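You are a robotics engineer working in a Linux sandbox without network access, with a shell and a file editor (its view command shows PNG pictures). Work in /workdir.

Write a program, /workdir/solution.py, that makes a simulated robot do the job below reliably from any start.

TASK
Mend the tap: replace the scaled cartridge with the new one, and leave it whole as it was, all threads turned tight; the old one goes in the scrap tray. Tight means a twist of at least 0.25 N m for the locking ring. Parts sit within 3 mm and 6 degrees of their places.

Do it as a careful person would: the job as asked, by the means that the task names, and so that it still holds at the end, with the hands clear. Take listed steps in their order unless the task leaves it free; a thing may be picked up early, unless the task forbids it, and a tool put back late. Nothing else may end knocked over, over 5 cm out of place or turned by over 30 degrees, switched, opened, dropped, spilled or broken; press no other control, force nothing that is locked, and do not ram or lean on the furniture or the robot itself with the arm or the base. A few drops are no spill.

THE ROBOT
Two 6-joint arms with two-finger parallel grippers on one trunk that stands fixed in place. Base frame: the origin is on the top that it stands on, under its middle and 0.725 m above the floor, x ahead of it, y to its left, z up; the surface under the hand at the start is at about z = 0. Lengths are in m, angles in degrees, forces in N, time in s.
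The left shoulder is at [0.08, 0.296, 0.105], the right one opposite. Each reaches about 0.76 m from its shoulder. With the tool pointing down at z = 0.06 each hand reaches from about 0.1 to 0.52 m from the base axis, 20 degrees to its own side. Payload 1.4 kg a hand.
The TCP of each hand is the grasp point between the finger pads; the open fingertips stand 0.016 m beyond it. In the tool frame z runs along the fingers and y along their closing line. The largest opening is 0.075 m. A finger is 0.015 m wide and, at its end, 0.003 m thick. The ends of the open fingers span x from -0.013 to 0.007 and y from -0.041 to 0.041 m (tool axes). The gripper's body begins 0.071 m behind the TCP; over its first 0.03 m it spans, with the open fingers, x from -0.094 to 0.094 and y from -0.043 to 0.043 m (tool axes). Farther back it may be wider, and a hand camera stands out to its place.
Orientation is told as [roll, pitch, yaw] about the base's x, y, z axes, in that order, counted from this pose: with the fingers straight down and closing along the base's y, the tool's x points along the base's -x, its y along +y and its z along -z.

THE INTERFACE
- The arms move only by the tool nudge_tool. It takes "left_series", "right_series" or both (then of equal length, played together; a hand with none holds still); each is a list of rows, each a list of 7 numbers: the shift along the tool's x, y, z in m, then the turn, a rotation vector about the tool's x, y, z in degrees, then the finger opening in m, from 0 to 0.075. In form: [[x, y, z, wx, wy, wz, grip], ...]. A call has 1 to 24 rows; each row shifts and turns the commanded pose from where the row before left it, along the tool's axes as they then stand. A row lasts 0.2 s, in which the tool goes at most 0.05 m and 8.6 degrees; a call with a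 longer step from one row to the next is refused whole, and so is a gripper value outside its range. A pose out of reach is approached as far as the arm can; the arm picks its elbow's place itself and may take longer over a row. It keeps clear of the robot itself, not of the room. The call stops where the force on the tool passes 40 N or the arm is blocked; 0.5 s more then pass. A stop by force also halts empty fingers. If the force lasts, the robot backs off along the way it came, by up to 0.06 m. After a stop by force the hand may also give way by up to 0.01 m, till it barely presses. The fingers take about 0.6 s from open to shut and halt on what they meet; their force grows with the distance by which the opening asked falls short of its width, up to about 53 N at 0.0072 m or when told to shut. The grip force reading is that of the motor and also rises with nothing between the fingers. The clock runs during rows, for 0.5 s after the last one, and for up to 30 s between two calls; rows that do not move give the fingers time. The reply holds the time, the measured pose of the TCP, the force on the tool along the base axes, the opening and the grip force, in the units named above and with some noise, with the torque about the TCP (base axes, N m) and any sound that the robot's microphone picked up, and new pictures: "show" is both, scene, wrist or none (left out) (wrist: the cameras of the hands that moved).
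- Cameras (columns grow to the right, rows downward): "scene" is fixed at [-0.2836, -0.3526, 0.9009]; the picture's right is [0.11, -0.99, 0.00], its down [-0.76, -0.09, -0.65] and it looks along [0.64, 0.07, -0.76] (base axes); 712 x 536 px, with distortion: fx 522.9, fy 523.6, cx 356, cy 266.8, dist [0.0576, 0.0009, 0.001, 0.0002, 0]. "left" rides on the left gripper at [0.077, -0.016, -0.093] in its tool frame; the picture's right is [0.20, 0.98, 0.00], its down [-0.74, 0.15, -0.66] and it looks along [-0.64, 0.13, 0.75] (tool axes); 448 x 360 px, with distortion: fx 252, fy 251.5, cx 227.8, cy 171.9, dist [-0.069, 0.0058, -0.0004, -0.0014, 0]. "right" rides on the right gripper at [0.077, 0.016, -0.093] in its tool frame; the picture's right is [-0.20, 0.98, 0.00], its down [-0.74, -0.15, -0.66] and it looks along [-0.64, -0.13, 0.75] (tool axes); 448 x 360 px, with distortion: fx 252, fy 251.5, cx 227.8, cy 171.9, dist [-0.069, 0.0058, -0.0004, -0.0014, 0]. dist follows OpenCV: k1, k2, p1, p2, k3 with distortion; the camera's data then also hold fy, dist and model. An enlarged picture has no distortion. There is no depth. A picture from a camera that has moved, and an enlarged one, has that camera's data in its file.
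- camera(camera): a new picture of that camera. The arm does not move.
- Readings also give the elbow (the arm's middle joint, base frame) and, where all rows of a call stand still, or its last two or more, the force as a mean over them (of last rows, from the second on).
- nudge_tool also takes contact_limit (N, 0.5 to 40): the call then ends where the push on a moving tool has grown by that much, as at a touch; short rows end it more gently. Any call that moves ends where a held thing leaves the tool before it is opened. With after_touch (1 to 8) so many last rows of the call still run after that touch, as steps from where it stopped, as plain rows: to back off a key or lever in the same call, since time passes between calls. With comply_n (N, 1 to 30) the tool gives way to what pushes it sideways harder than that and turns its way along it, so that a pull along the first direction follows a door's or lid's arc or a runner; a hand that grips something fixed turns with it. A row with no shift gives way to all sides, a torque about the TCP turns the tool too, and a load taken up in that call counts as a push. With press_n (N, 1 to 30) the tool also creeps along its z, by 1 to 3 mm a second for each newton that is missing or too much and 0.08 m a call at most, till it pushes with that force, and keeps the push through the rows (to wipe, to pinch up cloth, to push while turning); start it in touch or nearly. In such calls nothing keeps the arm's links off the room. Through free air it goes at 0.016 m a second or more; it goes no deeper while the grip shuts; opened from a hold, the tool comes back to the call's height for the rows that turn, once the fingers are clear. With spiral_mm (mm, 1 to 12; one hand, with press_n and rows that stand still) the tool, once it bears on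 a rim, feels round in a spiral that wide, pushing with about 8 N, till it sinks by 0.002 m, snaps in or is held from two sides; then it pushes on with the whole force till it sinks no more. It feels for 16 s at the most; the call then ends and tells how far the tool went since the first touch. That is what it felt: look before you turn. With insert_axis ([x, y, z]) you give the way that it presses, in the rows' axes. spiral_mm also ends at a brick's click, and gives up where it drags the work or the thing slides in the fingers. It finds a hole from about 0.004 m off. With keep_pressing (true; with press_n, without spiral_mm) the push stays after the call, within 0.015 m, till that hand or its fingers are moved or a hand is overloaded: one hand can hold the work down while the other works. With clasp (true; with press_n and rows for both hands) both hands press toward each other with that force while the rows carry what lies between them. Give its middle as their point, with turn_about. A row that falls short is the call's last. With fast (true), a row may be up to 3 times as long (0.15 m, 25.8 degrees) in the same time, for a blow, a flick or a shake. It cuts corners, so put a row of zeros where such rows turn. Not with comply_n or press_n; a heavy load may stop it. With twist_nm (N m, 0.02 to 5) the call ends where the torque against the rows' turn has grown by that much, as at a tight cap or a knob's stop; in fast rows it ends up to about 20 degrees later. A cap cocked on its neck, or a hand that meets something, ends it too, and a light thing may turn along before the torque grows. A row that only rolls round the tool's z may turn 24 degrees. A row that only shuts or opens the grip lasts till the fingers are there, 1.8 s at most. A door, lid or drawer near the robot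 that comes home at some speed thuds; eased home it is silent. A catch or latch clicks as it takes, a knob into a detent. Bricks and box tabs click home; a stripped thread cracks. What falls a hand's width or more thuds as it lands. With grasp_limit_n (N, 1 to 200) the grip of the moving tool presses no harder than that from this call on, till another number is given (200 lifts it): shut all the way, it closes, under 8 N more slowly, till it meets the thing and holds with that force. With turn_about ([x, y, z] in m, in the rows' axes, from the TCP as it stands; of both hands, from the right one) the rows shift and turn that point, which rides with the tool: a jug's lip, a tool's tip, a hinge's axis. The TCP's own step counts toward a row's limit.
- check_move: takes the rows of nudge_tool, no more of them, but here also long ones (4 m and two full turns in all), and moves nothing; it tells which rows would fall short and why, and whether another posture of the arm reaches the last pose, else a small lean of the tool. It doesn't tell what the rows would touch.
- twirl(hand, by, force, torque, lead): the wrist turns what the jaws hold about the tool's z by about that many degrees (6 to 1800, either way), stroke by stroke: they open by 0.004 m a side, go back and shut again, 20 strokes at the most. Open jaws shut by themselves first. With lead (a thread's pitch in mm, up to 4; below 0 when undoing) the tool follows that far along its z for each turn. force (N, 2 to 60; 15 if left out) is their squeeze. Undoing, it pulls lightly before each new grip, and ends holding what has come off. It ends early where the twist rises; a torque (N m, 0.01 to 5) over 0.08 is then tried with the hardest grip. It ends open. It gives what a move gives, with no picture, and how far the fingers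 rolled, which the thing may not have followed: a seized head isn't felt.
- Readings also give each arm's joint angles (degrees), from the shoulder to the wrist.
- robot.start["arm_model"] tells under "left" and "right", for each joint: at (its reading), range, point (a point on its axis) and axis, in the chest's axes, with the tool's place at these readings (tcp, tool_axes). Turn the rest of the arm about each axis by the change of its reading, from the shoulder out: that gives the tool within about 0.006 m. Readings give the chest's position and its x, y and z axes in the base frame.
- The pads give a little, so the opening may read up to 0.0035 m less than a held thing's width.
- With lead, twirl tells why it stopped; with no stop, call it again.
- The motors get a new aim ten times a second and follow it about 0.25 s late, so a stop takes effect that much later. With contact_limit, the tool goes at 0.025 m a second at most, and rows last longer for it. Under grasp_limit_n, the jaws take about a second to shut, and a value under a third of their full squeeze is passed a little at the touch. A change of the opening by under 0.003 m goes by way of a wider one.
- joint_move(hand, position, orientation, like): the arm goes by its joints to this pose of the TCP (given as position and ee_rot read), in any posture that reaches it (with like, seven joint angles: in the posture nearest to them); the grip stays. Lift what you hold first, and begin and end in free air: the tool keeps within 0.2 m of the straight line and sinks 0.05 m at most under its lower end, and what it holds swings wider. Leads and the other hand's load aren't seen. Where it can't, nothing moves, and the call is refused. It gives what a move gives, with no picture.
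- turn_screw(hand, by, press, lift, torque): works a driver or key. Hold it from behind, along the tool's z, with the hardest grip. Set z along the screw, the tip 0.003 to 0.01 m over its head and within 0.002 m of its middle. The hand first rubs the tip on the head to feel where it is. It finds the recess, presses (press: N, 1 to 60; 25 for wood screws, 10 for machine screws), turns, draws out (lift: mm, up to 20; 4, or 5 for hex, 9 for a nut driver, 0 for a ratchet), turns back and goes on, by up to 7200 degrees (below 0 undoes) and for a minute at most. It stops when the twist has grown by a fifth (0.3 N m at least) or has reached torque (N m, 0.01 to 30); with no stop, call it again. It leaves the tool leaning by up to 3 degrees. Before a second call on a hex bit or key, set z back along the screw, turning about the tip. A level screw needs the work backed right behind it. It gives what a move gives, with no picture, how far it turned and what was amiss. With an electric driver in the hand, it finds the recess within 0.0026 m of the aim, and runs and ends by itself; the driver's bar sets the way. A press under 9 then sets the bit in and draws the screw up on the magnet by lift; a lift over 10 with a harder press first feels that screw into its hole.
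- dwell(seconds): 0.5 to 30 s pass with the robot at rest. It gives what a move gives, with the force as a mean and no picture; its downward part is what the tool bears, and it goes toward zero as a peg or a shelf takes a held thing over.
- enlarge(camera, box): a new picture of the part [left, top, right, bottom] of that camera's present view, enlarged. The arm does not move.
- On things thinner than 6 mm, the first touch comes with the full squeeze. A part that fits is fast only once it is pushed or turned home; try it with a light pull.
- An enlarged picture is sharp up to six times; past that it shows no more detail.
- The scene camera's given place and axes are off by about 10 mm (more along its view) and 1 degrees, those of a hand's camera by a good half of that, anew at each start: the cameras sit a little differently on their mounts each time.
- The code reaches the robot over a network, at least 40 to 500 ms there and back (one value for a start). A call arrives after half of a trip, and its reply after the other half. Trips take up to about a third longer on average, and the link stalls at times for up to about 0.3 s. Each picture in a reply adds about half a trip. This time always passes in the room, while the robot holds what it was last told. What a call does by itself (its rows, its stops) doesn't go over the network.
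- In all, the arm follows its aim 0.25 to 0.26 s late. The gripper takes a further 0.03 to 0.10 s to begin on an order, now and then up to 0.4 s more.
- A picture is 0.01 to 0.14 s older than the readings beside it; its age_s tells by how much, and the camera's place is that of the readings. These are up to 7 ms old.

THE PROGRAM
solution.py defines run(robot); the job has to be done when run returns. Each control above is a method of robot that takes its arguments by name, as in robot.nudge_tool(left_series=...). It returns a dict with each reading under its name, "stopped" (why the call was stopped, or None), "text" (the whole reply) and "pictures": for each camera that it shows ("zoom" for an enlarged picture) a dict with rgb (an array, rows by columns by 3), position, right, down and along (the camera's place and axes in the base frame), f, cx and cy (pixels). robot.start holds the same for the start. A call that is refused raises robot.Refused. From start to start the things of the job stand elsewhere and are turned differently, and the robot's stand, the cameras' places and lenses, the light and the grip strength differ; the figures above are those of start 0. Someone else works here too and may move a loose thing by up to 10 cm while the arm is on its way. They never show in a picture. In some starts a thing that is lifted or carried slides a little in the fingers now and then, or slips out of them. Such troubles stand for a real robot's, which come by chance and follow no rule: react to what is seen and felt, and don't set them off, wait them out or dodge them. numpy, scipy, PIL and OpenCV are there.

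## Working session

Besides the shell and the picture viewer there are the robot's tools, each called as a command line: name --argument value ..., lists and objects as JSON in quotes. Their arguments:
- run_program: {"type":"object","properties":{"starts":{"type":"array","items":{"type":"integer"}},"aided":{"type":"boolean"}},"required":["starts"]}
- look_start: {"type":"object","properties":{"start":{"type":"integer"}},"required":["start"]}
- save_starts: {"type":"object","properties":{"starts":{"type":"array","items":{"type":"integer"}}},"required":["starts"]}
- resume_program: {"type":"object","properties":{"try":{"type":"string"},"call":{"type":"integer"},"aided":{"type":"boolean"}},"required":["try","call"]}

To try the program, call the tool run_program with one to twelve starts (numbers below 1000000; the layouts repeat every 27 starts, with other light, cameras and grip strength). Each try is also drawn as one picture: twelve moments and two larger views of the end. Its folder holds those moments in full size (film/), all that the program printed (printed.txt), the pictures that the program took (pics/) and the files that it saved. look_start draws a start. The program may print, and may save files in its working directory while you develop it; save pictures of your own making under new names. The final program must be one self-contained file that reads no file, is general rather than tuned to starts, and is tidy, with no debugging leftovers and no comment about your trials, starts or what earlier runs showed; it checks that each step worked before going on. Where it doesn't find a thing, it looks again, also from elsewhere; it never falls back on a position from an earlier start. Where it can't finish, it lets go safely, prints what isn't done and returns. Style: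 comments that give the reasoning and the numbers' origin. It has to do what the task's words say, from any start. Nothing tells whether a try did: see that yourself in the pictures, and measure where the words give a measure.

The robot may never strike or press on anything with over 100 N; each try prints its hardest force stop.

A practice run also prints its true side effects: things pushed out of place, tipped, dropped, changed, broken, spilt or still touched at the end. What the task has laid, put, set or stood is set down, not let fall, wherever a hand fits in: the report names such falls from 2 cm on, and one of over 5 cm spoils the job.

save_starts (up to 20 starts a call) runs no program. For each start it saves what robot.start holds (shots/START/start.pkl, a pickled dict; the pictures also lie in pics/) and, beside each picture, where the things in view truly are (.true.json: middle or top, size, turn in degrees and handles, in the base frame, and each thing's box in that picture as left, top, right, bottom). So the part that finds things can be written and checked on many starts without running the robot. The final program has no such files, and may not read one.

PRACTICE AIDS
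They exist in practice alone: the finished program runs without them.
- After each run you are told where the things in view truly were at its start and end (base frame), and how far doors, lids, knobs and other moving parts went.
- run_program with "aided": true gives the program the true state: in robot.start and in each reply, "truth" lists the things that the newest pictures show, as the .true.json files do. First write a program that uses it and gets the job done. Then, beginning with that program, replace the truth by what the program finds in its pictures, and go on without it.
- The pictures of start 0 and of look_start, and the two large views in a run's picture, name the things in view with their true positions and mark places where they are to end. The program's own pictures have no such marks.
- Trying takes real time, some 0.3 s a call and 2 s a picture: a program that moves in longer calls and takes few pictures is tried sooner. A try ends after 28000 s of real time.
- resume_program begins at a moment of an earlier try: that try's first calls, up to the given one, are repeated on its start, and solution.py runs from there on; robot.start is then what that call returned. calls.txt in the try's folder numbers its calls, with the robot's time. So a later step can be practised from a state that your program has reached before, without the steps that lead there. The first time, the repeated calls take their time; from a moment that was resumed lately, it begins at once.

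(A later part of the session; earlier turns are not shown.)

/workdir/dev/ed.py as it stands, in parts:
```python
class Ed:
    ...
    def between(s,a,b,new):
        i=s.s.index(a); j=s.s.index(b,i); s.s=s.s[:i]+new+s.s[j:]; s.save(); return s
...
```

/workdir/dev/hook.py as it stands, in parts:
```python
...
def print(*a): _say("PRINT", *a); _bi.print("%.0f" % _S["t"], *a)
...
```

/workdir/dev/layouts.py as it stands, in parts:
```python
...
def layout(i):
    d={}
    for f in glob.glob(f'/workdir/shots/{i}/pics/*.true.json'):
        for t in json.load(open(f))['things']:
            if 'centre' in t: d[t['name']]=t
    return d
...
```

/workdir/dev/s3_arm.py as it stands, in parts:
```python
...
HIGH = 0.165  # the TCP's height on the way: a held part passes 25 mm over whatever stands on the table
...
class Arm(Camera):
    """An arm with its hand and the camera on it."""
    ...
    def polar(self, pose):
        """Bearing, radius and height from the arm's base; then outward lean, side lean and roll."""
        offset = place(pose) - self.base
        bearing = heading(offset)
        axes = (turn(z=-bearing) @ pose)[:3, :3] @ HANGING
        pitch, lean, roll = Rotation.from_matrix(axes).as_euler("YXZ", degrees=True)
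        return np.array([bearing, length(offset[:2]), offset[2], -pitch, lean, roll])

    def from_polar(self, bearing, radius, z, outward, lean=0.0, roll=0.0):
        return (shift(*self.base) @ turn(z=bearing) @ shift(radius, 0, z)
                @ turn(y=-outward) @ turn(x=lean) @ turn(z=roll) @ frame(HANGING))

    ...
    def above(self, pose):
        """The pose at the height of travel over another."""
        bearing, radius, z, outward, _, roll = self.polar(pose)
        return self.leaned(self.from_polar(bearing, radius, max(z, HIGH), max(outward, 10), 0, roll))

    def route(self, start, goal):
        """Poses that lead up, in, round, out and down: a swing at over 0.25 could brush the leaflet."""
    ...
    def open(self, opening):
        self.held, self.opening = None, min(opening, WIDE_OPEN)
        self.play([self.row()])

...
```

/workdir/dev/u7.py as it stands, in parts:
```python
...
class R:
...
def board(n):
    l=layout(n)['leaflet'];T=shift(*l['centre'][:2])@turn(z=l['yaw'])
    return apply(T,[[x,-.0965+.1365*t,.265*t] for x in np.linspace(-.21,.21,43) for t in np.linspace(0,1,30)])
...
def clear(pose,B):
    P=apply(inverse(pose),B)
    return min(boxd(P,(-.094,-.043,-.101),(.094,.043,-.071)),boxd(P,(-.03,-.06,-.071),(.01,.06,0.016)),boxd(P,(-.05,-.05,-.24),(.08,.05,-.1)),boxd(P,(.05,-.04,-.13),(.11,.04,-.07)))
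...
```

```bash
cd /workdir; sed -n 300,600p dev/s4_job.py
```

```text
        def over(height):
            pose = shift(*self.upward(part) * height) @ self.pose_of(part)
            return arm.leaned(pose @ inverse(hold), apply(pose, part.middle))

        arm.open(2 * part.radius + 0.015)
        # First the fingertips, 16 mm beyond the TCP, stop 8 mm over the part.
        clear = apply(self.pose_of(part), part.points)[:, 2].max() - over(0)[2, 3] + 0.024
        arm.travel(over(clear))
        measure()
        for height, tolerance in ((clear, 0.005), (0.014, 0.003), (0, 0.001), (0, 0.001)):
            if arm.settle(over(height), tolerance, 2):
                measure()
        arm.close(part, self.pose_of(part), 50 if part is RING else 30)
        if part in self.stack:
            if part is RING and self.stack[RING][2, 3] < RING.seat + 0.008:
                self.unscrew()
            del self.stack[part]
            self.lift_off(self.clear_height())
        else:
            del self.loose[part]
            arm.rise(UP * 0.025, place(arm.pose))
        self.track_held(arm)

    def foot_height(self):
        """The height on the tap of the foot of the part in the working hand."""
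        return (inverse(self.tap) @ self.arm.pose @ self.arm.hold)[2, 3]

    def clear_height(self):
        """The height from which a part's foot can move off the tap sideways."""
        return (NEW.seat + NEW.height if self.stack else NEW.entry) + 0.008

    def lift_off(self, height):
        self.arm.rise(self.tap[:3, 2] * max(height - self.foot_height(), 0), place(self.arm.pose @ self.arm.hold))

    def let_go(self, arm, up=UP):
        """Open the fingers and draw them up past the part's top."""
        part, pose = arm.held, arm.pose @ arm.hold
        arm.open(2 * part.radius + 0.014)
        arm.rise(up * (apply(pose, part.points)[:, 2].max() - arm.pose[2, 3] + 0.026), place(pose), 0.015)

    def set_down(self, arm, spot, ground):
        """Set the held part down at a spot, if the arm gets there and the ground there has this colour."""
        def over(height):
            self.track_held(arm)
            pose = part.resting(frame((tool @ arm.hold)[:3, :3]), spot + UP * height)
            return arm.leaned(pose @ inverse(arm.hold), place(pose))

        part = arm.held
        tool = next((tool for tool in islice(self.stances(arm, part, arm.hold, spot, 12), 6)
                     if arm.free(arm.route(arm.pose, tool))), None)
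        if tool is None:
            return False
        arm.travel(arm.above(tool))
        view, cells = self.look(arm), grid(spot, 0.045, 0.004)
        seen = view.shows(view.pixels(cells)) & (apart(cells, spot) < (0.045 if ground == "wood" else 0.025))
        if seen.sum() > 30 and view.from_above(view.colour(ground), cells)[seen].mean() < 0.8:
            return False
        arm.travel(over(0.03))
        arm.settle(over(0.012), 0.002, 2)  # the table's height, by the arm's readings, is uncertain by 10 mm
        if not arm.press(-UP, 0.05, 5):
            raise Trouble(f"found nothing to set the {part.name} on")
        self.loose[part] = arm.pose @ arm.hold
        self.let_go(arm)
        return True

    def park(self, arm, users):
        """Set the held part down on a free spot where these arms can take it."""
        self.make_way(arm)
        tried = []
        while not tried or not self.set_down(arm, tried[-1], "wood"):
            tried.append(self.free_spot(users, arm.held, tried))

    def fetch(self, arm, part, suits=lambda hold: True):
        """Get a part into this hand in a hold that suits. If it lies badly for that, first put it better."""
        for _ in range(5):
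            if part in self.stack:
                movers = [self.arm]
            else:  # beyond 0.5 a hand must lean so far that it has to take the part twice anyway
                movers = sorted(self.arms, key=lambda one: max(apart(one.base, self.place_of(part)), 0.5) + (one is not arm) * MM)
            for mover in movers:
                if part in self.stack:
                    self.make_way(mover)
                else:
                    self.locate(mover, part)
                pose, holds = self.pose_of(part), list(self.holds(part))
                hold = self.choose(arm, part, pose, holds, suits) if mover is arm else None
                if hold is not None:
                    return self.pick_up(arm, part, hold)
                hold = self.choose(mover, part, pose, holds)
                if hold is not None:
                    self.pick_up(mover, part, hold)
                    self.park(mover, {mover, arm})
                    break
            else:
                break
        raise Trouble(f"the hands cannot get at the {part.name}")

    def put_on(self, part):
        """Bring the held part over its seat by sight, push it home and let go."""
        arm, up = self.arm, self.tap[:3, 2]
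        yaws = [0] if part is HANDLE else range(0, 360, 15)
        hold = self.choose(arm, part, self.tap @ shift(z=part.seat), [arm.hold @ turn(z=-yaw) for yaw in yaws])
        if hold is None:
            raise Trouble(f"the hand cannot bring the {part.name} to its seat")
        facing = turn(z=angles(inverse(hold) @ arm.hold)[2])

        def over(height):
            foot = self.tap @ shift(z=height) @ facing
            return arm.leaned(foot @ inverse(arm.hold), place(foot))

        def align(height, tolerance):
            if not self.track_held(arm):
                raise Trouble(f"the {part.name} is not to be seen in the fingers")
            self.track_tap()
            arm.settle(over(height), tolerance, 4, 0.01)

        arm.travel(over(self.clear_height() + 0.012))
        align(self.clear_height(), 0.0015)
        if part.entry + 0.015 < self.clear_height():
            arm.settle(over(part.entry + 0.008), 0.001, 2, 0.01)
        for _ in range(4):
            align(part.entry + 0.003, 0.0005)
            snaps, snap_fit = arm.snaps, part in (DOME, HANDLE)
            arm.press(-up, part.entry - part.seat + 0.015, 9 if snap_fit else 5)
            if snap_fit and arm.snaps == snaps and self.foot_height() < part.seat + 0.007:
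                arm.press(-up, 0.01, 20)
            if self.foot_height() < part.seat + (0.0095 if part is RING else 0.003):  # the thread is 6 mm long
                break
            self.lift_off(part.entry + 0.006)
        else:
            raise Trouble(f"the {part.name} does not go onto its seat")
        self.stack[part] = shift(z=self.foot_height() if part is RING else part.seat)
        if part is RING:
            self.screw_down()
        self.let_go(arm, up)

    # ---- the locking ring

    def roll(self, angle, pace, **options):
        """Turn the tool about its own axis, anticlockwise as seen from above."""
        count = max(1, int(np.ceil(abs(angle) / pace)))
        return self.arm.play([self.arm.row(wz=-angle / count)] * count, **options)

    def regrip_ring(self, roll):
        """Let go of the ring, turn the hand to this roll and grip it again. Returns the ring's rise over its seat."""
        arm = self.arm
        arm.open(0.068)
        self.roll(roll - arm.polar(arm.pose)[5], 23)
        seen = self.see_on_tap(RING)
        if seen is None:
            raise Trouble("the locking ring is not to be seen on the tap")
        self.stack[RING] = shift(z=seen[2, 3])
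        pose = self.pose_of(RING)
        facing = heading(-(inverse(pose) @ arm.pose)[:3, 0])
        arm.settle(pose @ shift(z=RING.grip) @ turn(z=facing) @ frame(HANGING), 0.0015, 2)
        arm.close(RING, pose, 50)
        return seen[2, 3] - RING.seat

    def unscrew(self):
        """Turn the ring in strokes until it follows a light pull. Each lifts it 0.8 mm, and it is free at 6."""
        arm = self.arm
        for stroke in range(14):
            rise = self.regrip_ring(-100)
            self.roll(200, 12)
            if (rise > 0.005 or stroke > 6) and not arm.press(self.tap[:3, 2], 0.01, 7):
                return
        raise Trouble("the locking ring does not come off")

    def screw_down(self):
        """Turn the ring in strokes until the twist rises, and does so again at once with a fresh grip.

        Friction in the wrist shows as up to 0.15 N m, so a rise of 0.45 leaves over 0.25 on the ring.
        """
        arm, stopped = self.arm, False
        for _ in range(20):
            rise, proof = self.regrip_ring(100), stopped
            arm.play([arm.row(z=0.003)])  # a light push, for the thread to catch
            angle = 30 if proof else 200 if rise > 0.0015 else 120  # slower near the end: a stop takes 0.25 s
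            stopped = self.roll(-angle, angle / 23.9, twist_nm=0.45)
            if stopped and proof:
                return
        raise Trouble("the locking ring does not get tight")

    # ---- the steps

    def strip(self, part):
        self.fetch(self.arm, part)
        self.park(self.arm, [self.arm])

    def scrap(self, part):
        """Set the scaled cartridge down in the tray, and see that it is there."""
        def aim():  # the tray's floor leaves 35 mm of play; at the edge of the reach use some of it
            inward = arm.base - self.tray
            return self.tray + unit(inward) * np.clip(length(inward) - 0.5, 0, 0.015) + UP * 0.004

        arm = min(self.arms, key=lambda one: apart(one.base, self.tray))
        self.fetch(arm, part, lambda hold: any(True for _ in self.stances(arm, part, hold, aim(), 4)))
        for _ in range(3):
            self.see_tray(self.hover(arm, self.tray), 0.75)
            if self.set_down(arm, aim(), "red"):
                break
            self.find_tray()
        else:
            raise Trouble(f"the {part.name} cannot be brought to the tray")
        self.locate(arm, part)
        self.see_tray(arm.wide, 0.6)
        if apart(self.place_of(part), self.tray) > 0.055:
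            raise Trouble(f"the {part.name} is not in the tray")

    def refit(self, part):
        """Put a part on the tap, and see that it sits well within the 3 mm and 6 degrees allowed."""
        def suits(hold):
            tool = self.tap @ shift(z=part.seat) @ inverse(hold)
            return abs(swing(hold)) < 12 and (part is not HANDLE or self.arm.reaches(shift(z=0.02) @ tool))

        self.fetch(self.arm, part, suits)
        self.put_on(part)
        seen = self.see_on_tap(part)
        if seen is None or abs(seen[2, 3] - part.seat) > 0.002 or length(angles(seen)) > 4:
            raise Trouble(f"the {part.name} does not sit in its place")
        self.stack[part] = shift(z=part.seat)

    def recover(self, part):
        """Free the hands after a trouble, and find out whether the part is on the tap."""
        for arm in self.arms:
            near_tap = arm is self.arm and apart(place(arm.pose), place(self.tap)) < 0.05
            if arm.held and part not in self.stack:
                # A cartridge that slides is caught by its neck or stem; other parts have no thinner place.
                if arm.still_holds(0.006 if part in (OLD, NEW) else 2 * part.radius - 0.008):
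                    if near_tap:
                        self.lift_off(self.clear_height() + 0.01)
                    self.track_held(arm)
                    return self.park(arm, [arm])
                self.loose[part] = shift(*place(arm.pose)[:2])
            if arm.opening == 0 or arm.pose[2, 3] < HIGH - 0.025:
                arm.open(max(arm.opening, 2 * part.radius + 0.014))
                arm.rise(UP * np.clip(0.14 - arm.pose[2, 3], 0, 0.06), place(arm.pose), 0.015)
        if apart(self.place_of(part), place(self.tap)) < 0.1:
            self.hover(self.arm, place(self.tap))
            self.loose[part] = self.pose_of(part)
            self.stack.pop(part, None)
            seen = self.see_on_tap(part)
            if seen is not None:
                self.stack[part] = seen
                del self.loose[part]

    def insist(self, step, part):
        """Do a step; after a trouble, take stock and do it again."""
        for tries in range(6):
            try:
                if tries:
                    self.recover(part)
                return step(part)
            except (Trouble, self.robot.Refused) as trouble:
                print(f"Trouble: {trouble}.")
        self.recover(part)
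        raise Trouble(f"gave up on the {part.name}")

    def work(self):
        self.find_tap()
        self.search(NEW)
        self.find_tray()
        for part in (HANDLE, DOME, RING):
            self.insist(self.strip, part)
        self.insist(self.scrap, OLD)
        for part in (NEW, RING, DOME, HANDLE):
            self.insist(self.refit, part)
        self.lookout(self.arm, 0)


def run(robot):
    job = Job(robot)
    try:
        job.work()
        print("Done.")
    except Trouble as trouble:
        print("Not done:", trouble)
```

```bash
cd /workdir; cat dev/hook.py dev/lib.py dev/ed.py dev/lg.sh dev/vw.py; ls runs | tail -30; ls dev
```

```text
# ======================= development hooks (not in the final file)
import pickle as _pk, time as _tm, re as _re, traceback as _tb, builtins as _bi, functools as _ft
np.set_printoptions(precision=1, suppress=True, linewidth=250)
_log = open("log.txt", "w"); _FITS = []; _VIEWS = []; _S = dict(depth=0, t=0.0, job=None, n=0)
def _say(*a): _log.write("%6.1f %s%s\n" % (_S["t"], " " * _S["depth"], " ".join(map(str, a)))); _log.flush()
def print(*a): _say("PRINT", *a); _bi.print("%.0f" % _S["t"], *a)
def _eul(T): return Rotation.from_matrix(T[:3, :3]).as_euler("xyz", degrees=True)
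def _show(x):
    if isinstance(x, np.ndarray) and x.shape == (4, 4): return f"<{place(x) * 1000}{_eul(x)}>"
    if isinstance(x, np.ndarray) and x.size <= 3: return str(x * 1000)
    if isinstance(x, (Part, Camera)): return x.name
    if isinstance(x, (list, tuple)): return "(" + ",".join(_show(i) for i in x[:4]) + ")"
    if isinstance(x, (float, np.floating)): return "%.4g" % x
    return str(x) if isinstance(x, (int, bool, str, np.integer, np.bool_, type(None))) else "."
class _Robot:
    def __init__(s, r): s._r = r; s.start = r.start; s.Refused = r.Refused; s.last = {}
    def __getattr__(s, name):
        def call(**k):
            r = getattr(s._r, name)(**k); _S["n"] += 1; _S["t"] = r.get("time", _S["t"])
            if name == "nudge_tool":
                h = "left" if "left_series" in k else "right"; rows = np.array(k[h + "_series"])
                ex = [l for l in r["text"].split("\n") if not l.startswith(("left", "right", "time", "chest"))]
                _say(f"#{_S['n']} {h[0]} {len(rows)}r d={rows[:, :3].sum(0) * 1000} w={rows[:, 3:6].sum(0)} g={rows[-1, 6] * 1000:.0f}", {a: b for a, b in k.items() if "series" not in a} or "",
                     f"-> p={np.array(r[h + '_position']) * 1000} e={r[h + '_ee_rot']} F={r[h + '_wrist_force']} Tz={r[h + '_ft_torque'][2]} o={r[h + '_opening'] * 1000:.1f}", *[e[:150] for e in ex])
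            elif name == "check_move":
                if "short" in r["text"]: _say(f"#{_S['n']} check", r["text"][:130])
            elif name in ("camera", "enlarge"):
                T = r.get("truth"); s.last = {t["name"]: t for t in (T if isinstance(T, list) else T["things"])} if T else {}
                _S["truth"] = s.last
            else: _say(f"#{_S['n']}", name, k, r["text"][-200:])
            return r
        return call
def _trace(cls, names):
    for name in names:
        if not hasattr(cls, name): continue
        def wrap(f, name):
            @_ft.wraps(f)
            def g(self, *a, **k):
                _say(name.upper(), *map(_show, a)); _S["depth"] += 1; _S.setdefault("stack", []).append(name)
                try: out = f(self, *a, **k)
                finally: _S["depth"] -= 1; _S["stack"].pop()
                if out is not None and not isinstance(out, View): _say("=", _show(out))
                return out
            return g
        setattr(cls, name, wrap(getattr(cls, name), name))
_trace(Job, [n for n, f in vars(Job).items() if callable(f) and n not in ("__init__", "look", "look_round", "level", "obstacles", "holds", "stances", "plate_in_view", "clear_height", "foot_height", "work", "roll", "pose_of", "place_of", "upward", "coaxial", "make_way", "insist")])
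_trace(Arm, ["calibrate", "press"])
_taken = Camera.taken
def _tk(self, picture, wood=None):
    v = _taken(self, picture, wood); v.id = len(_VIEWS); j = _S["job"]
    _VIEWS.append(dict(pic={k: (cv2.imencode(".jpg", x, [cv2.IMWRITE_JPEG_QUALITY, 96, cv2.IMWRITE_JPEG_SAMPLING_FACTOR, cv2.IMWRITE_JPEG_SAMPLING_FACTOR_444])[1] if k == "rgb" else x) for k, x in picture.items()}, corr=self.correction, wood=v.wood, cam=self.name, n=_S["n"], t=_S["t"], where=list(_S.get("stack", [])), truth=_S.get("truth"),
                       stack={p.name: T for p, T in j.stack.items()} if j else None, held=getattr(getattr(self, "held", None), "name", None), hold=getattr(self, "hold", None), tap=j.tap if j else None,
                       width=getattr(self, "width", None), mount=getattr(self, "given_mount", np.eye(4)) @ self.correction))
    return v
Camera.taken = _tk
_fit = fit; _seek = seek
def _note(tag, view, outline, guess, out):
    d = inverse(guess) @ out[0]
    _say(f"{tag} v{view.id} {outline.__name__[:-8]} {out[1]:.2f}/{out[2]} moved {place(d) * 1000}{angles(d)} -> {_show(out[0])}")
    _FITS.append(dict(v=view.id, name=outline.__name__, guess=guess, pose=out[0], share=out[1], count=out[2], where=list(_S.get("stack", [])), px=[p[2].astype(np.float16) for p in project(view, outline, out[0])]))
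def fit(view, outline, guess, *a, **k):
    out = _fit(view, outline, guess, *a, **k)
    if not _S.get("seeking"): _note("fit", view, outline, guess, out)
    return out
def seek(view, outline, guesses, *a, **k):
    _S["seeking"] = True
    try: out = _seek(view, outline, guesses, *a, **k)
    finally: _S["seeking"] = False
    _note("seek", view, outline, guesses[0], out)
    return out
_init = Job.__init__
def _ini(self, robot): _init(self, robot); _S["job"] = self
Job.__init__ = _ini
_run = run
def run(robot):
    try: _run(_Robot(robot))
    except Exception:
        _say("CRASH"); _say(_tb.format_exc()); _bi.print(_tb.format_exc()[-900:])
    finally:
        _pk.dump(dict(views=_VIEWS, fits=_FITS), open("log.pkl", "wb"))
import sys,pickle,glob,json,time
sys.path.insert(0,'/workdir/dev')
for f in ('s1_base','s2_fit'): exec(compile(open(f'/workdir/dev/{f}.py').read(),f,'exec'))
from layouts import layout
np.set_printoptions(precision=1,suppress=True,linewidth=220)
def draw(view,outline,pose,scale=1,im=None,col=(0,255,0)):
    if im is None: im=cv2.resize(view.rgb.astype(np.uint8),None,fx=scale,fy=scale,interpolation=cv2.INTER_CUBIC)[...,::-1].copy()
    for k,p,px,n in project(view,outline,pose):
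        for u in px[view.shows(px)]: cv2.circle(im,tuple(int(a) for a in np.round(((u+.5)*scale-.5)*16)),10,col,-1,cv2.LINE_AA,4)
    return im
def sheet(ims,cols,out='/tmp/m.png',H=300):
    o=[]
    for im in ims:
        t=None
        if isinstance(im,tuple): im,t=im
        W=int(H*1.25);s=min(H/im.shape[0],W/im.shape[1]);im=cv2.resize(im,None,fx=s,fy=s,interpolation=cv2.INTER_AREA if s<1 else cv2.INTER_CUBIC)
        c=np.zeros((H,W,3),np.uint8);c[:im.shape[0],:im.shape[1]]=im[:H,:W]
        if t: cv2.putText(c,t,(3,12),0,0.45,(0,255,255),1)
        o.append(c)
    while len(o)%cols: o.append(o[0]*0)
    cv2.imwrite(out,np.vstack([np.hstack(o[i:i+cols]) for i in range(0,len(o),cols)]))
def eul(T): return Rotation.from_matrix(T[:3,:3]).as_euler('xyz',degrees=True)
def calibrate(items,make,p0,reach=.0015,sig=3.,free=None,rounds=4):
    """items: (view,pose); make(p)->outline. Joint fit of p (and of the poses if free=play)."""
    from scipy.optimize import least_squares
    p=np.array(p0,float);poses=[T for v,T in items];N=len(p)
    for rd in range(rounds):
        rows=[];rhs=[]
        Hs=np.eye(N)/sig**2;gs=(p-p0)/sig**2;alle=[]
        for k,(v,_) in enumerate(items):
            T=poses[k]
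            if free is not None: T=poses[k]=fit(v,make(p),T,free,reach)[0]
            eye=apply(inverse(T),v.eye)/MM;E0=make(p)(eye);Es=[make(p+.01*d)(eye) for d in np.eye(N)]
            J=[];e=[];w=[];Jp=[]
            for j,ed in enumerate(E0):
                m=ed.seen
                if not m.any(): continue
                X=ed.points[m]*MM;px=v.pixels(apply(T,X));a=v.pixels(apply(T,X+1e-4*ed.along[m]));o=v.pixels(apply(T,X+1e-4*ed.outward[m]))
                n=unit(a-px+1e-9)[:,::-1]*[1,-1];n*=np.sign((n*(o-px)).sum(1))[:,None];sc=v.scale(apply(T,X.mean(0)))*MM
                off,sl=nearest_rise(v.contrast(ed.kind),px,n,max(1.5,reach/MM*sc*(1 if rd<rounds-1 else .6)))
                w.append(np.clip((sl-1.5)/3,0,1)*v.shows(px,3));e.append(-off/sc)
                J.append(np.stack([((v.pixels(apply(T,Ei[j].points[m]*MM))-px)*n).sum(1)/.01/sc for Ei in Es],1))
                Jp.append(np.stack([((v.pixels(apply(T@shift(*d[:3]*MM*.01)@turn(*d[3:]*.01),X))-px)*n).sum(1)/.01/sc for d in np.eye(6)],1))
            if not J: continue
            J,e,w,Jp=map(np.concatenate,(J,e,w,Jp));s=.6 if rd<2 else .3;alle.append(e[w>0]);w=w/(1+(e/s)**2)**2/s**2/4
            H=J.T@(w[:,None]*J);g=J.T@(w*e)
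            if free is not None:
                A=Jp.T@(w[:,None]*Jp)+np.diag(1/(np.array(free)*[1e3,1e3,1e3,1,1,1])**2);B=Jp.T@(w[:,None]*J)
                H-=B.T@np.linalg.solve(A,B);g-=B.T@np.linalg.solve(A,Jp.T@(w*e))
            Hs+=H;gs+=g
        p=p-np.linalg.solve(Hs,gs)
        print(np.round(p,2).tolist(),'med %.3f'%np.median(np.abs(np.concatenate(alle))))
    print('sd',np.round(np.sqrt(np.diag(np.linalg.inv(Hs))),2).tolist())
    return p,poses
_LOG={}
def load(run):
    if run not in _LOG: _LOG[run]=pickle.load(open(f'/workdir/runs/{run}/log.pkl','rb'))
    return _LOG[run]
def getview(run,i):
    e=load(run)['views'][i];pic=dict(e['pic']);pic['rgb']=cv2.imdecode(pic['rgb'],1)
    v=View(pic,e['corr'],e['wood']);v.e=e;v.tool=v.pose@inverse(e['mount']);v.id=i
    if e['cam']!='scene' and e['width'] is not None:
        for f in finger_points(e['width']): v.hide(apply(v.tool,f))
    return v
PARTS={p.name:p for p in (OLD,NEW,RING,DOME,HANDLE)}
def draw2(view,outline,pose,k=1.5):
    """green: on an edge, red: edge elsewhere, blue: no edge"""
    im=cv2.resize(view.rgb.astype(np.uint8),None,fx=k,fy=k,interpolation=cv2.INTER_CUBIC)[...,::-1].copy();sc=view.scale(place(pose))
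    for kind,p,px,n in project(view,outline,pose):
        off,sl=nearest_rise(view.contrast(kind),px,n,max(1.5,.0007*sc))
        for u,o,s,m in zip(px,off,sl,view.shows(px,3)):
            if m: cv2.circle(im,tuple(int(a) for a in np.round(((u+.5)*k-.5)*16)),24,(255,80,0) if s<=1.5 else (0,255,0) if abs(o)<max(.7,.0003*sc) else (0,0,255),-1,cv2.LINE_AA,4)
    return im
class Ed:
    def __init__(s,f): s.f='/workdir/dev/'+f+'.py'; s.s=open(s.f).read()
    def rep(s,a,b):
        assert s.s.count(a)==1,(s.s.count(a),a); s.s=s.s.replace(a,b); s.save(); return s
    def between(s,a,b,new):
        i=s.s.index(a); j=s.s.index(b,i); s.s=s.s[:i]+new+s.s[j:]; s.save(); return s
    def save(s): open(s.f,'w').write(s.s)
#!/bin/bash
# lg.sh run from to : compact log between times
awk -v a=$2 -v b=$3 '$1+0>=a && $1+0<=b || $1!~/^[0-9.]+$/' runs/$1/log.txt | sed -E 's/ +/ /g; s/\[ /[/g; s/ \]/]/g; s/([0-9])\.([] ])/\1\2/g; s/-0([] ])/0\1/g; s/d=\[0 0 0\] //; s/w=\[0 0 0\] //; s/, / /g; s/\(<\[.*>\) \.//; s/stopped in row ([0-9]+) .*/STOP\1/; s/\{.contact_limit.: ([0-9.]+)\}/cl\1/; s/\{.grasp_limit_n.: ([0-9]+)\}/gl\1/; s/\{.twist_nm.: ([0-9.]+)\}/tw\1/; s/moved //' | grep -v -E '^ ?[0-9.]+ (TRACK_TAP|TRACK_HELD.*|FREE_SPOTS.*|= True)$' | cut -c1-${4:-170}
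exec(open('/workdir/dev/lib.py').read())
# vw.py cols H run:v,v,v ...   (v-: no overlay)
cols,H=int(sys.argv[1]),int(sys.argv[2]);ims=[]
for a in sys.argv[3:]:
    run,vs=a.split(':')
    for s in vs.split(','):
        i=int(s.rstrip('-'));v=getview(run,i);k=max(1,H/v.rgb.shape[0])
        im=cv2.resize(v.rgb.astype(np.uint8),None,fx=k,fy=k,interpolation=cv2.INTER_CUBIC)[...,::-1].copy()
        F=[f for f in load(run)['fits'] if f['v']==i];t=''
        if F and not s.endswith('-'):
            best={}
            for f in F:
                if f['share']>=best.get(f['name'],{'share':-1})['share']: best[f['name']]=f
            for f,col in zip(best.values(),[(0,255,0),(0,0,255),(255,0,255),(255,255,0)]):
                t+=' %.2f'%f['share']
                for px in f['px']:
                    for u in px.astype(float):
                        if np.abs(u).max()<2000: cv2.circle(im,tuple(int(a) for a in np.round(((u+.5)*k-.5)*16)),18,col,-1,cv2.LINE_AA,4)
        ims.append((im,f"{run[-7:]} v{i} t{v.e['t']:.0f} {(v.e['where'] or [''])[-1]}{t}"))
sheet(ims,cols,H=H)
013_start0
013_start10
013_start14
013_start19
013_start5
013_start9
014_start0
014_start1
014_start10
014_start11
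014_start14
014_start19
014_start2
014_start3
014_start4
014_start5
014_start7
014_start9
015_start12
015_start13
015_start15
015_start17
015_start18
015_start20
015_start22
015_start23
015_start24
015_start26
015_start6
015_start8
build.sh
e1.py
e2.py
e3.py
e4.py
e5.py
e6.py
e7.py
e8.py
ed.py
ex.py
finger.pkl
hook.py
kin.py
layouts.py
lg.sh
lib.py
mont.py
mv.py
old
old15
s1_base.py
s2_fit.py
s3_arm.py
s4_job.py
sl.sh
state9.pkl
t1.py
t2.py
t3.py
t4.py
t5.py
t6.py
t7.py
t8.py
u1.py
u2.py
u3.py
u4.py
u5.py
u6.py
u7.py
u8.py
vis.py
vw.py
```

```bash
cd /workdir; cat dev/u7.py; cat dev/layouts.py; cat dev/u8.py | head -30
```

```text
exec(open('/workdir/dev/lib.py').read())
exec(open('/workdir/dev/s3_arm.py').read())
class R:
    def __init__(s,n): s.start=pickle.load(open(f'/workdir/shots/{n}/start.pkl','rb'))
def board(n):
    l=layout(n)['leaflet'];T=shift(*l['centre'][:2])@turn(z=l['yaw'])
    return apply(T,[[x,-.0965+.1365*t,.265*t] for x in np.linspace(-.21,.21,43) for t in np.linspace(0,1,30)])
def boxd(P,lo,hi): return length(np.maximum(np.maximum(np.array(lo)-P,P-np.array(hi)),0)).min()
def clear(pose,B):
    P=apply(inverse(pose),B)
    return min(boxd(P,(-.094,-.043,-.101),(.094,.043,-.071)),boxd(P,(-.03,-.06,-.071),(.01,.06,0.016)),boxd(P,(-.05,-.05,-.24),(.08,.05,-.1)),boxd(P,(.05,-.04,-.13),(.11,.04,-.07)))
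if __name__=='__main__':
  for n in range(27):
    if "leaflet" not in layout(n): print(n,"no leaflet in view"); continue
    r=R(n);B=board(n);out=[]
    for name in('left','right'):
        a=Arm(r,name);p=a.polar(a.pose);o=f"{name[0]} b{p[0]:.0f} r{p[1]*1000:.0f} c{clear(a.pose,B)*1000:.0f}:"
        if clear(a.pose,B)>.12: continue
        for sw in(0,12):
            b=p[0]-sw*a.inward
            path=[a.from_polar(*q) for q in np.linspace(p,[b,*p[1:]],4)]
            path+=a.route(path[-1],a.from_polar(b if sw else 0,.18,HIGH,14))
            o+=f" {min(clear(q,B) for q in path[1:])*1000:.0f}"
        out.append(o)
    L=layout(n);print(n,'tap',L.get("cover dome",{}).get("centre"),L["leaflet"]["centre"][:2],L["leaflet"]["yaw"],out)
import json,glob,pickle,numpy as np
def layout(i):
    d={}
    for f in glob.glob(f'/workdir/shots/{i}/pics/*.true.json'):
        for t in json.load(open(f))['things']:
            if 'centre' in t: d[t['name']]=t
    return d
if __name__=='__main__':
    import cv2
    ims=[]
    for i in range(27):
        d=layout(i);s=pickle.load(open(f'/workdir/shots/{i}/start.pkl','rb'))
        g=lambda n:(d[n]['centre'][:2]+[d[n]['yaw']]) if n in d else None
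        print(i,'tap',g('cover dome'),'cart',g('new cartridge'),'tray',g('scrap tray'),'leaf',g('leaflet'),'L',s['left_position'],'R',s['right_position'])
        im=np.full((300,400,3),255,np.uint8);S=260
        P=lambda x,y:(int(200-y*S),int(220-x*S))
        def rect(t,col,sz=None):
            a=np.radians(t['yaw']);R=np.array([[np.cos(a),-np.sin(a)],[np.sin(a),np.cos(a)]]);sz=np.array(sz or t['size'][:2])/2
            q=[P(*(R@(sz*k)+t['centre'][:2])) for k in([1,1],[1,-1],[-1,-1],[-1,1])];cv2.polylines(im,[np.array(q)],True,col,1)
        for n,c in(('leaflet',(0,0,0)),('scrap tray',(0,0,255)),('tap handle',(100,100,100))):
            if n in d: rect(d[n],c)
        if 'cover dome' in d: rect(d['cover dome'],(255,0,0),[.09,.09])
        if 'new cartridge' in d: cv2.circle(im,P(*d['new cartridge']['centre'][:2]),5,(255,100,0),-1)
        cv2.circle(im,P(0,0),13,(0,0,0),1)
        for y in(.3,-.3): cv2.circle(im,P(.06,y),10,(0,0,0),-1);cv2.circle(im,P(.06,y),int(.39*S),(0,200,0),1)
        for h in('left','right'): cv2.drawMarker(im,P(*s[h+'_position'][:2]),(0,150,0),0,12,2)
        cv2.putText(im,str(i),(5,20),0,.7,(0,0,0),2);cv2.rectangle(im,(0,0),(399,299),(0,0,0),1);ims.append(im)
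    ims+= [ims[0]*0]*3
    cv2.imwrite('/tmp/lay.png',np.vstack([np.hstack(ims[i:i+5]) for i in range(0,30,5)]))
exec(open('/workdir/dev/lib.py').read())
import os,re
def tray_outline(eye,p=(65,55,22,3)):
    a,b,h,bev=p;edges=[]
    for s in (1,-1):
        for start,end in (((a-bev,-b+10),(a-bev,b-10)),((a-10,b-bev),(-a+10,b-bev))):
            edges+=side(eye,s*np.array(start),s*np.array(end),bev,h-bev,bev,'red',20)
    return edges
items=[];ims=[]
for run in sorted(os.listdir('/workdir/runs')):
    if run[:3] not in ('015',): continue
    L=load(run);V=L['views']
    hs=[i for i,e in enumerate(V) if e['where'][-2:]==['scrap','hover']]
    if not hs: continue
    i=hs[0];v=getview(run,i);e=v.e
    for b in OLD.blocks: v.hide(apply(v.tool@e['hold'],b))
    j=next(k for k in range(i,len(V)) if V[k]['where'][-2:]==['locate','hover'])
    T=V[j]['truth'];d=np.array(T['scrap tray']['centre'])-T['scaled cartridge']['centre']
    txt=[l for l in open(f'/workdir/runs/{run}/log.txt') if 'HOVER' in l and abs(float(l.split()[0])-V[j]['t'])<8 and float(l.split()[0])<V[j]['t']][-1]
    put=np.array(re.search(r'\[(.*?)\]',txt)[1].split(),float)/1000;ideal=(put+d)*[1,1,0]
    m0,sh=measure_tray(v);base=np.array([.06,.3 if e['cam']=='left' else -.3,0]);tcp=place(v.tool)
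    sag=np.degrees(np.cross(UP,e['tap'][:3,2]));lev=turn(*apply(turn(z=heading(m0-base)-heading(place(e['tap'])-base)),sag))
    keep=v.pose.copy();v.pose=shift(*tcp)@inverse(lev)@shift(*-tcp)@keep;m1,sh1=measure_tray(v);v.pose=keep
    P,s,c=seek(v,tray_outline,[shift(*m0)@turn(z=y) for y in range(0,180,6)],(.02,.02,0),[.02]*3+[4,4,5],cell=.004)
    m2=tcp+P[:3,:3].T@(place(P)-tcp) if 0 else tcp+apply(turn(*np.degrees(np.cross(P[:3,2],UP))),place(P)-tcp)
    print(run,'%.2f %.2f'%(sh,sh1),(m0-ideal)[:2]*1000,(m1-ideal)[:2]*1000,(m2-ideal)*1000,'%.2f/%d'%(s,c),eul(P),eul(lev)[:2]);items.append((v,P));ims.append(draw2(v,tray_outline,P,1))
sheet(ims,4,H=300)
calibrate(items,lambda p:(lambda eye:tray_outline(eye,(65,*p))),[55,22,3],reach=.003,free=[.01]*3+[3]*3,rounds=3)
```

```bash
cd /workdir; cat > /tmp/e.py <<'EOF'
exec(open('/workdir/dev/ed.py').read())
Ed('s3_arm').between('''        """Poses that lead up, in, round''','''        poses = []
''','''        """Poses that lead up, in, round, out and down."""
        first, last = self.polar(self.above(start)), self.polar(self.above(goal))
        inner = min(first, last, key=lambda end: end[1])[1:5]
        if abs(last[0] - first[0]) > 15 or abs(last[5] - first[5]) > 40:
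            inner = [np.clip(inner[0], 0.18, 0.25), HIGH, 12, 0]  # farther out, a swing could brush the leaflet
        stations = [self.polar(start), first, *(np.r_[end[0], inner, end[5]] for end in (first, last)),
                    last, self.polar(goal)]
''')
EOF
python3 /tmp/e.py
cat > dev/u9.py <<'EOF'
src=open('/workdir/dev/u7.py').read().split("if __name__")[0];exec(src)
for n in range(27):
    if "leaflet" not in layout(n): print(n,"no leaflet in view"); continue
    r=R(n);B=board(n);out=[]
    for name in('left','right'):
        a=Arm(r,name);p=a.polar(a.pose);o=f"{name[0]} b{p[0]:.0f} r{p[1]*1000:.0f} c{clear(a.pose,B)*1000:.0f}:"
        if clear(a.pose,B)>.1: continue
        for b in(0,35,-40,70):
            path=a.route(a.pose,a.from_polar(b*a.inward,.18,HIGH,14))
            o+=f" {min(clear(q,B) for q in path)*1000:.0f}/{clear(path[-1],B)*1000:.0f}"
        out.append(o)
    L=layout(n);print(n,'tap',L.get("cover dome",{}).get("centre"),L["leaflet"]["centre"][:2],L["leaflet"]["yaw"],out)
EOF
python3 dev/u9.py
```

```text
0 tap [0.301, -0.124, 0.07] [0.557, 0.132] -34.0 ['l b-13 r241 c1: 12/85 12/101 12/185 12/194']
1 tap [0.265, -0.159, 0.07] [0.584, 0.014] -41.0 ['l b-0 r337 c66: 67/155 67/151 67/285 67/214']
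2 tap [0.275, -0.15, 0.07] [0.654, -0.263] -80.0 []
3 no leaflet in view
4 tap [0.371, -0.194, 0.07] [0.614, 0.06] -49.0 ['l b-1 r337 c22: 22/179 22/186 22/273 22/262']
5 tap [0.301, -0.124, 0.07] [0.552, 0.031] -49.0 ['l b-1 r337 c32: 32/130 32/138 32/252 32/201']
6 tap [0.275, -0.05, 0.07] [0.637, -0.059] -79.0 []
7 tap [0.371, -0.194, 0.07] [0.699, -0.034] -52.0 []
8 tap [0.301, -0.124, 0.07] [0.567, 0.166] -51.0 ['l b-1 r245 c36: 53/138 53/160 53/172 53/259']
9 tap [0.336, -0.23, 0.07] [0.626, -0.086] -59.0 []
10 tap [0.275, 0.15, 0.07] [0.614, 0.039] -100.0 []
11 no leaflet in view
12 no leaflet in view
13 tap [0.301, -0.124, 0.07] [0.513, 0.096] -38.0 ['l b-0 r333 c0: 0/53 0/69 0/176 0/154']
14 tap [0.265, -0.088, 0.07] [0.477, 0.116] -48.0 ['l b18 r241 c36: 28/46 28/59 28/139 28/158']
15 tap [0.301, -0.194, 0.07] [0.571, -0.065] -36.0 []
16 tap [0.23, -0.194, 0.07] [0.372, 0.071] -42.0 ['l b-1 r245 c6: 6/7 0/0 6/112 0/41']
17 tap [0.275, -0.05, 0.07] [0.552, 0.015] -103.0 ['l b-1 r338 c97: 119/273 119/274 119/326 119/321', 'r b1 r337 c66: 70/203 70/204 70/295 70/273']
18 tap [0.275, -0.05, 0.07] [0.59, 0.041] -91.0 ['l b-1 r337 c91: 112/271 112/274 112/313 112/343']
19 tap [0.301, -0.124, 0.07] [0.621, 0.017] -35.0 ['l b-1 r336 c81: 84/179 84/174 84/308 84/241']
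20 tap [0.225, -0.2, 0.07] [0.539, -0.13] -92.0 ['r b1 r337 c36: 57/216 57/223 57/232 57/297']
21 tap [0.23, -0.124, 0.07] [0.505, 0.116] -39.0 ['l b18 r243 c52: 44/48 40/60 47/157 42/155']
22 tap [0.371, -0.194, 0.07] [0.525, 0.092] -63.0 ['l b-1 r244 c36: 52/130 52/137 52/191 52/232']
23 tap [0.265, -0.159, 0.07] [0.522, 0.06] -65.0 ['l b-1 r246 c31: 50/133 50/136 50/212 50/225']
24 tap [0.275, -0.05, 0.07] [0.621, -0.159] -72.0 []
25 tap [0.23, -0.053, 0.07] [0.459, 0.105] -40.0 ['l b18 r244 c55: 4/7 1/19 40/134 5/116']
26 tap [0.371, -0.194, 0.07] [0.592, 0.052] -58.0 ['l b-14 r337 c3: 19/182 19/183 19/263 19/264']
```

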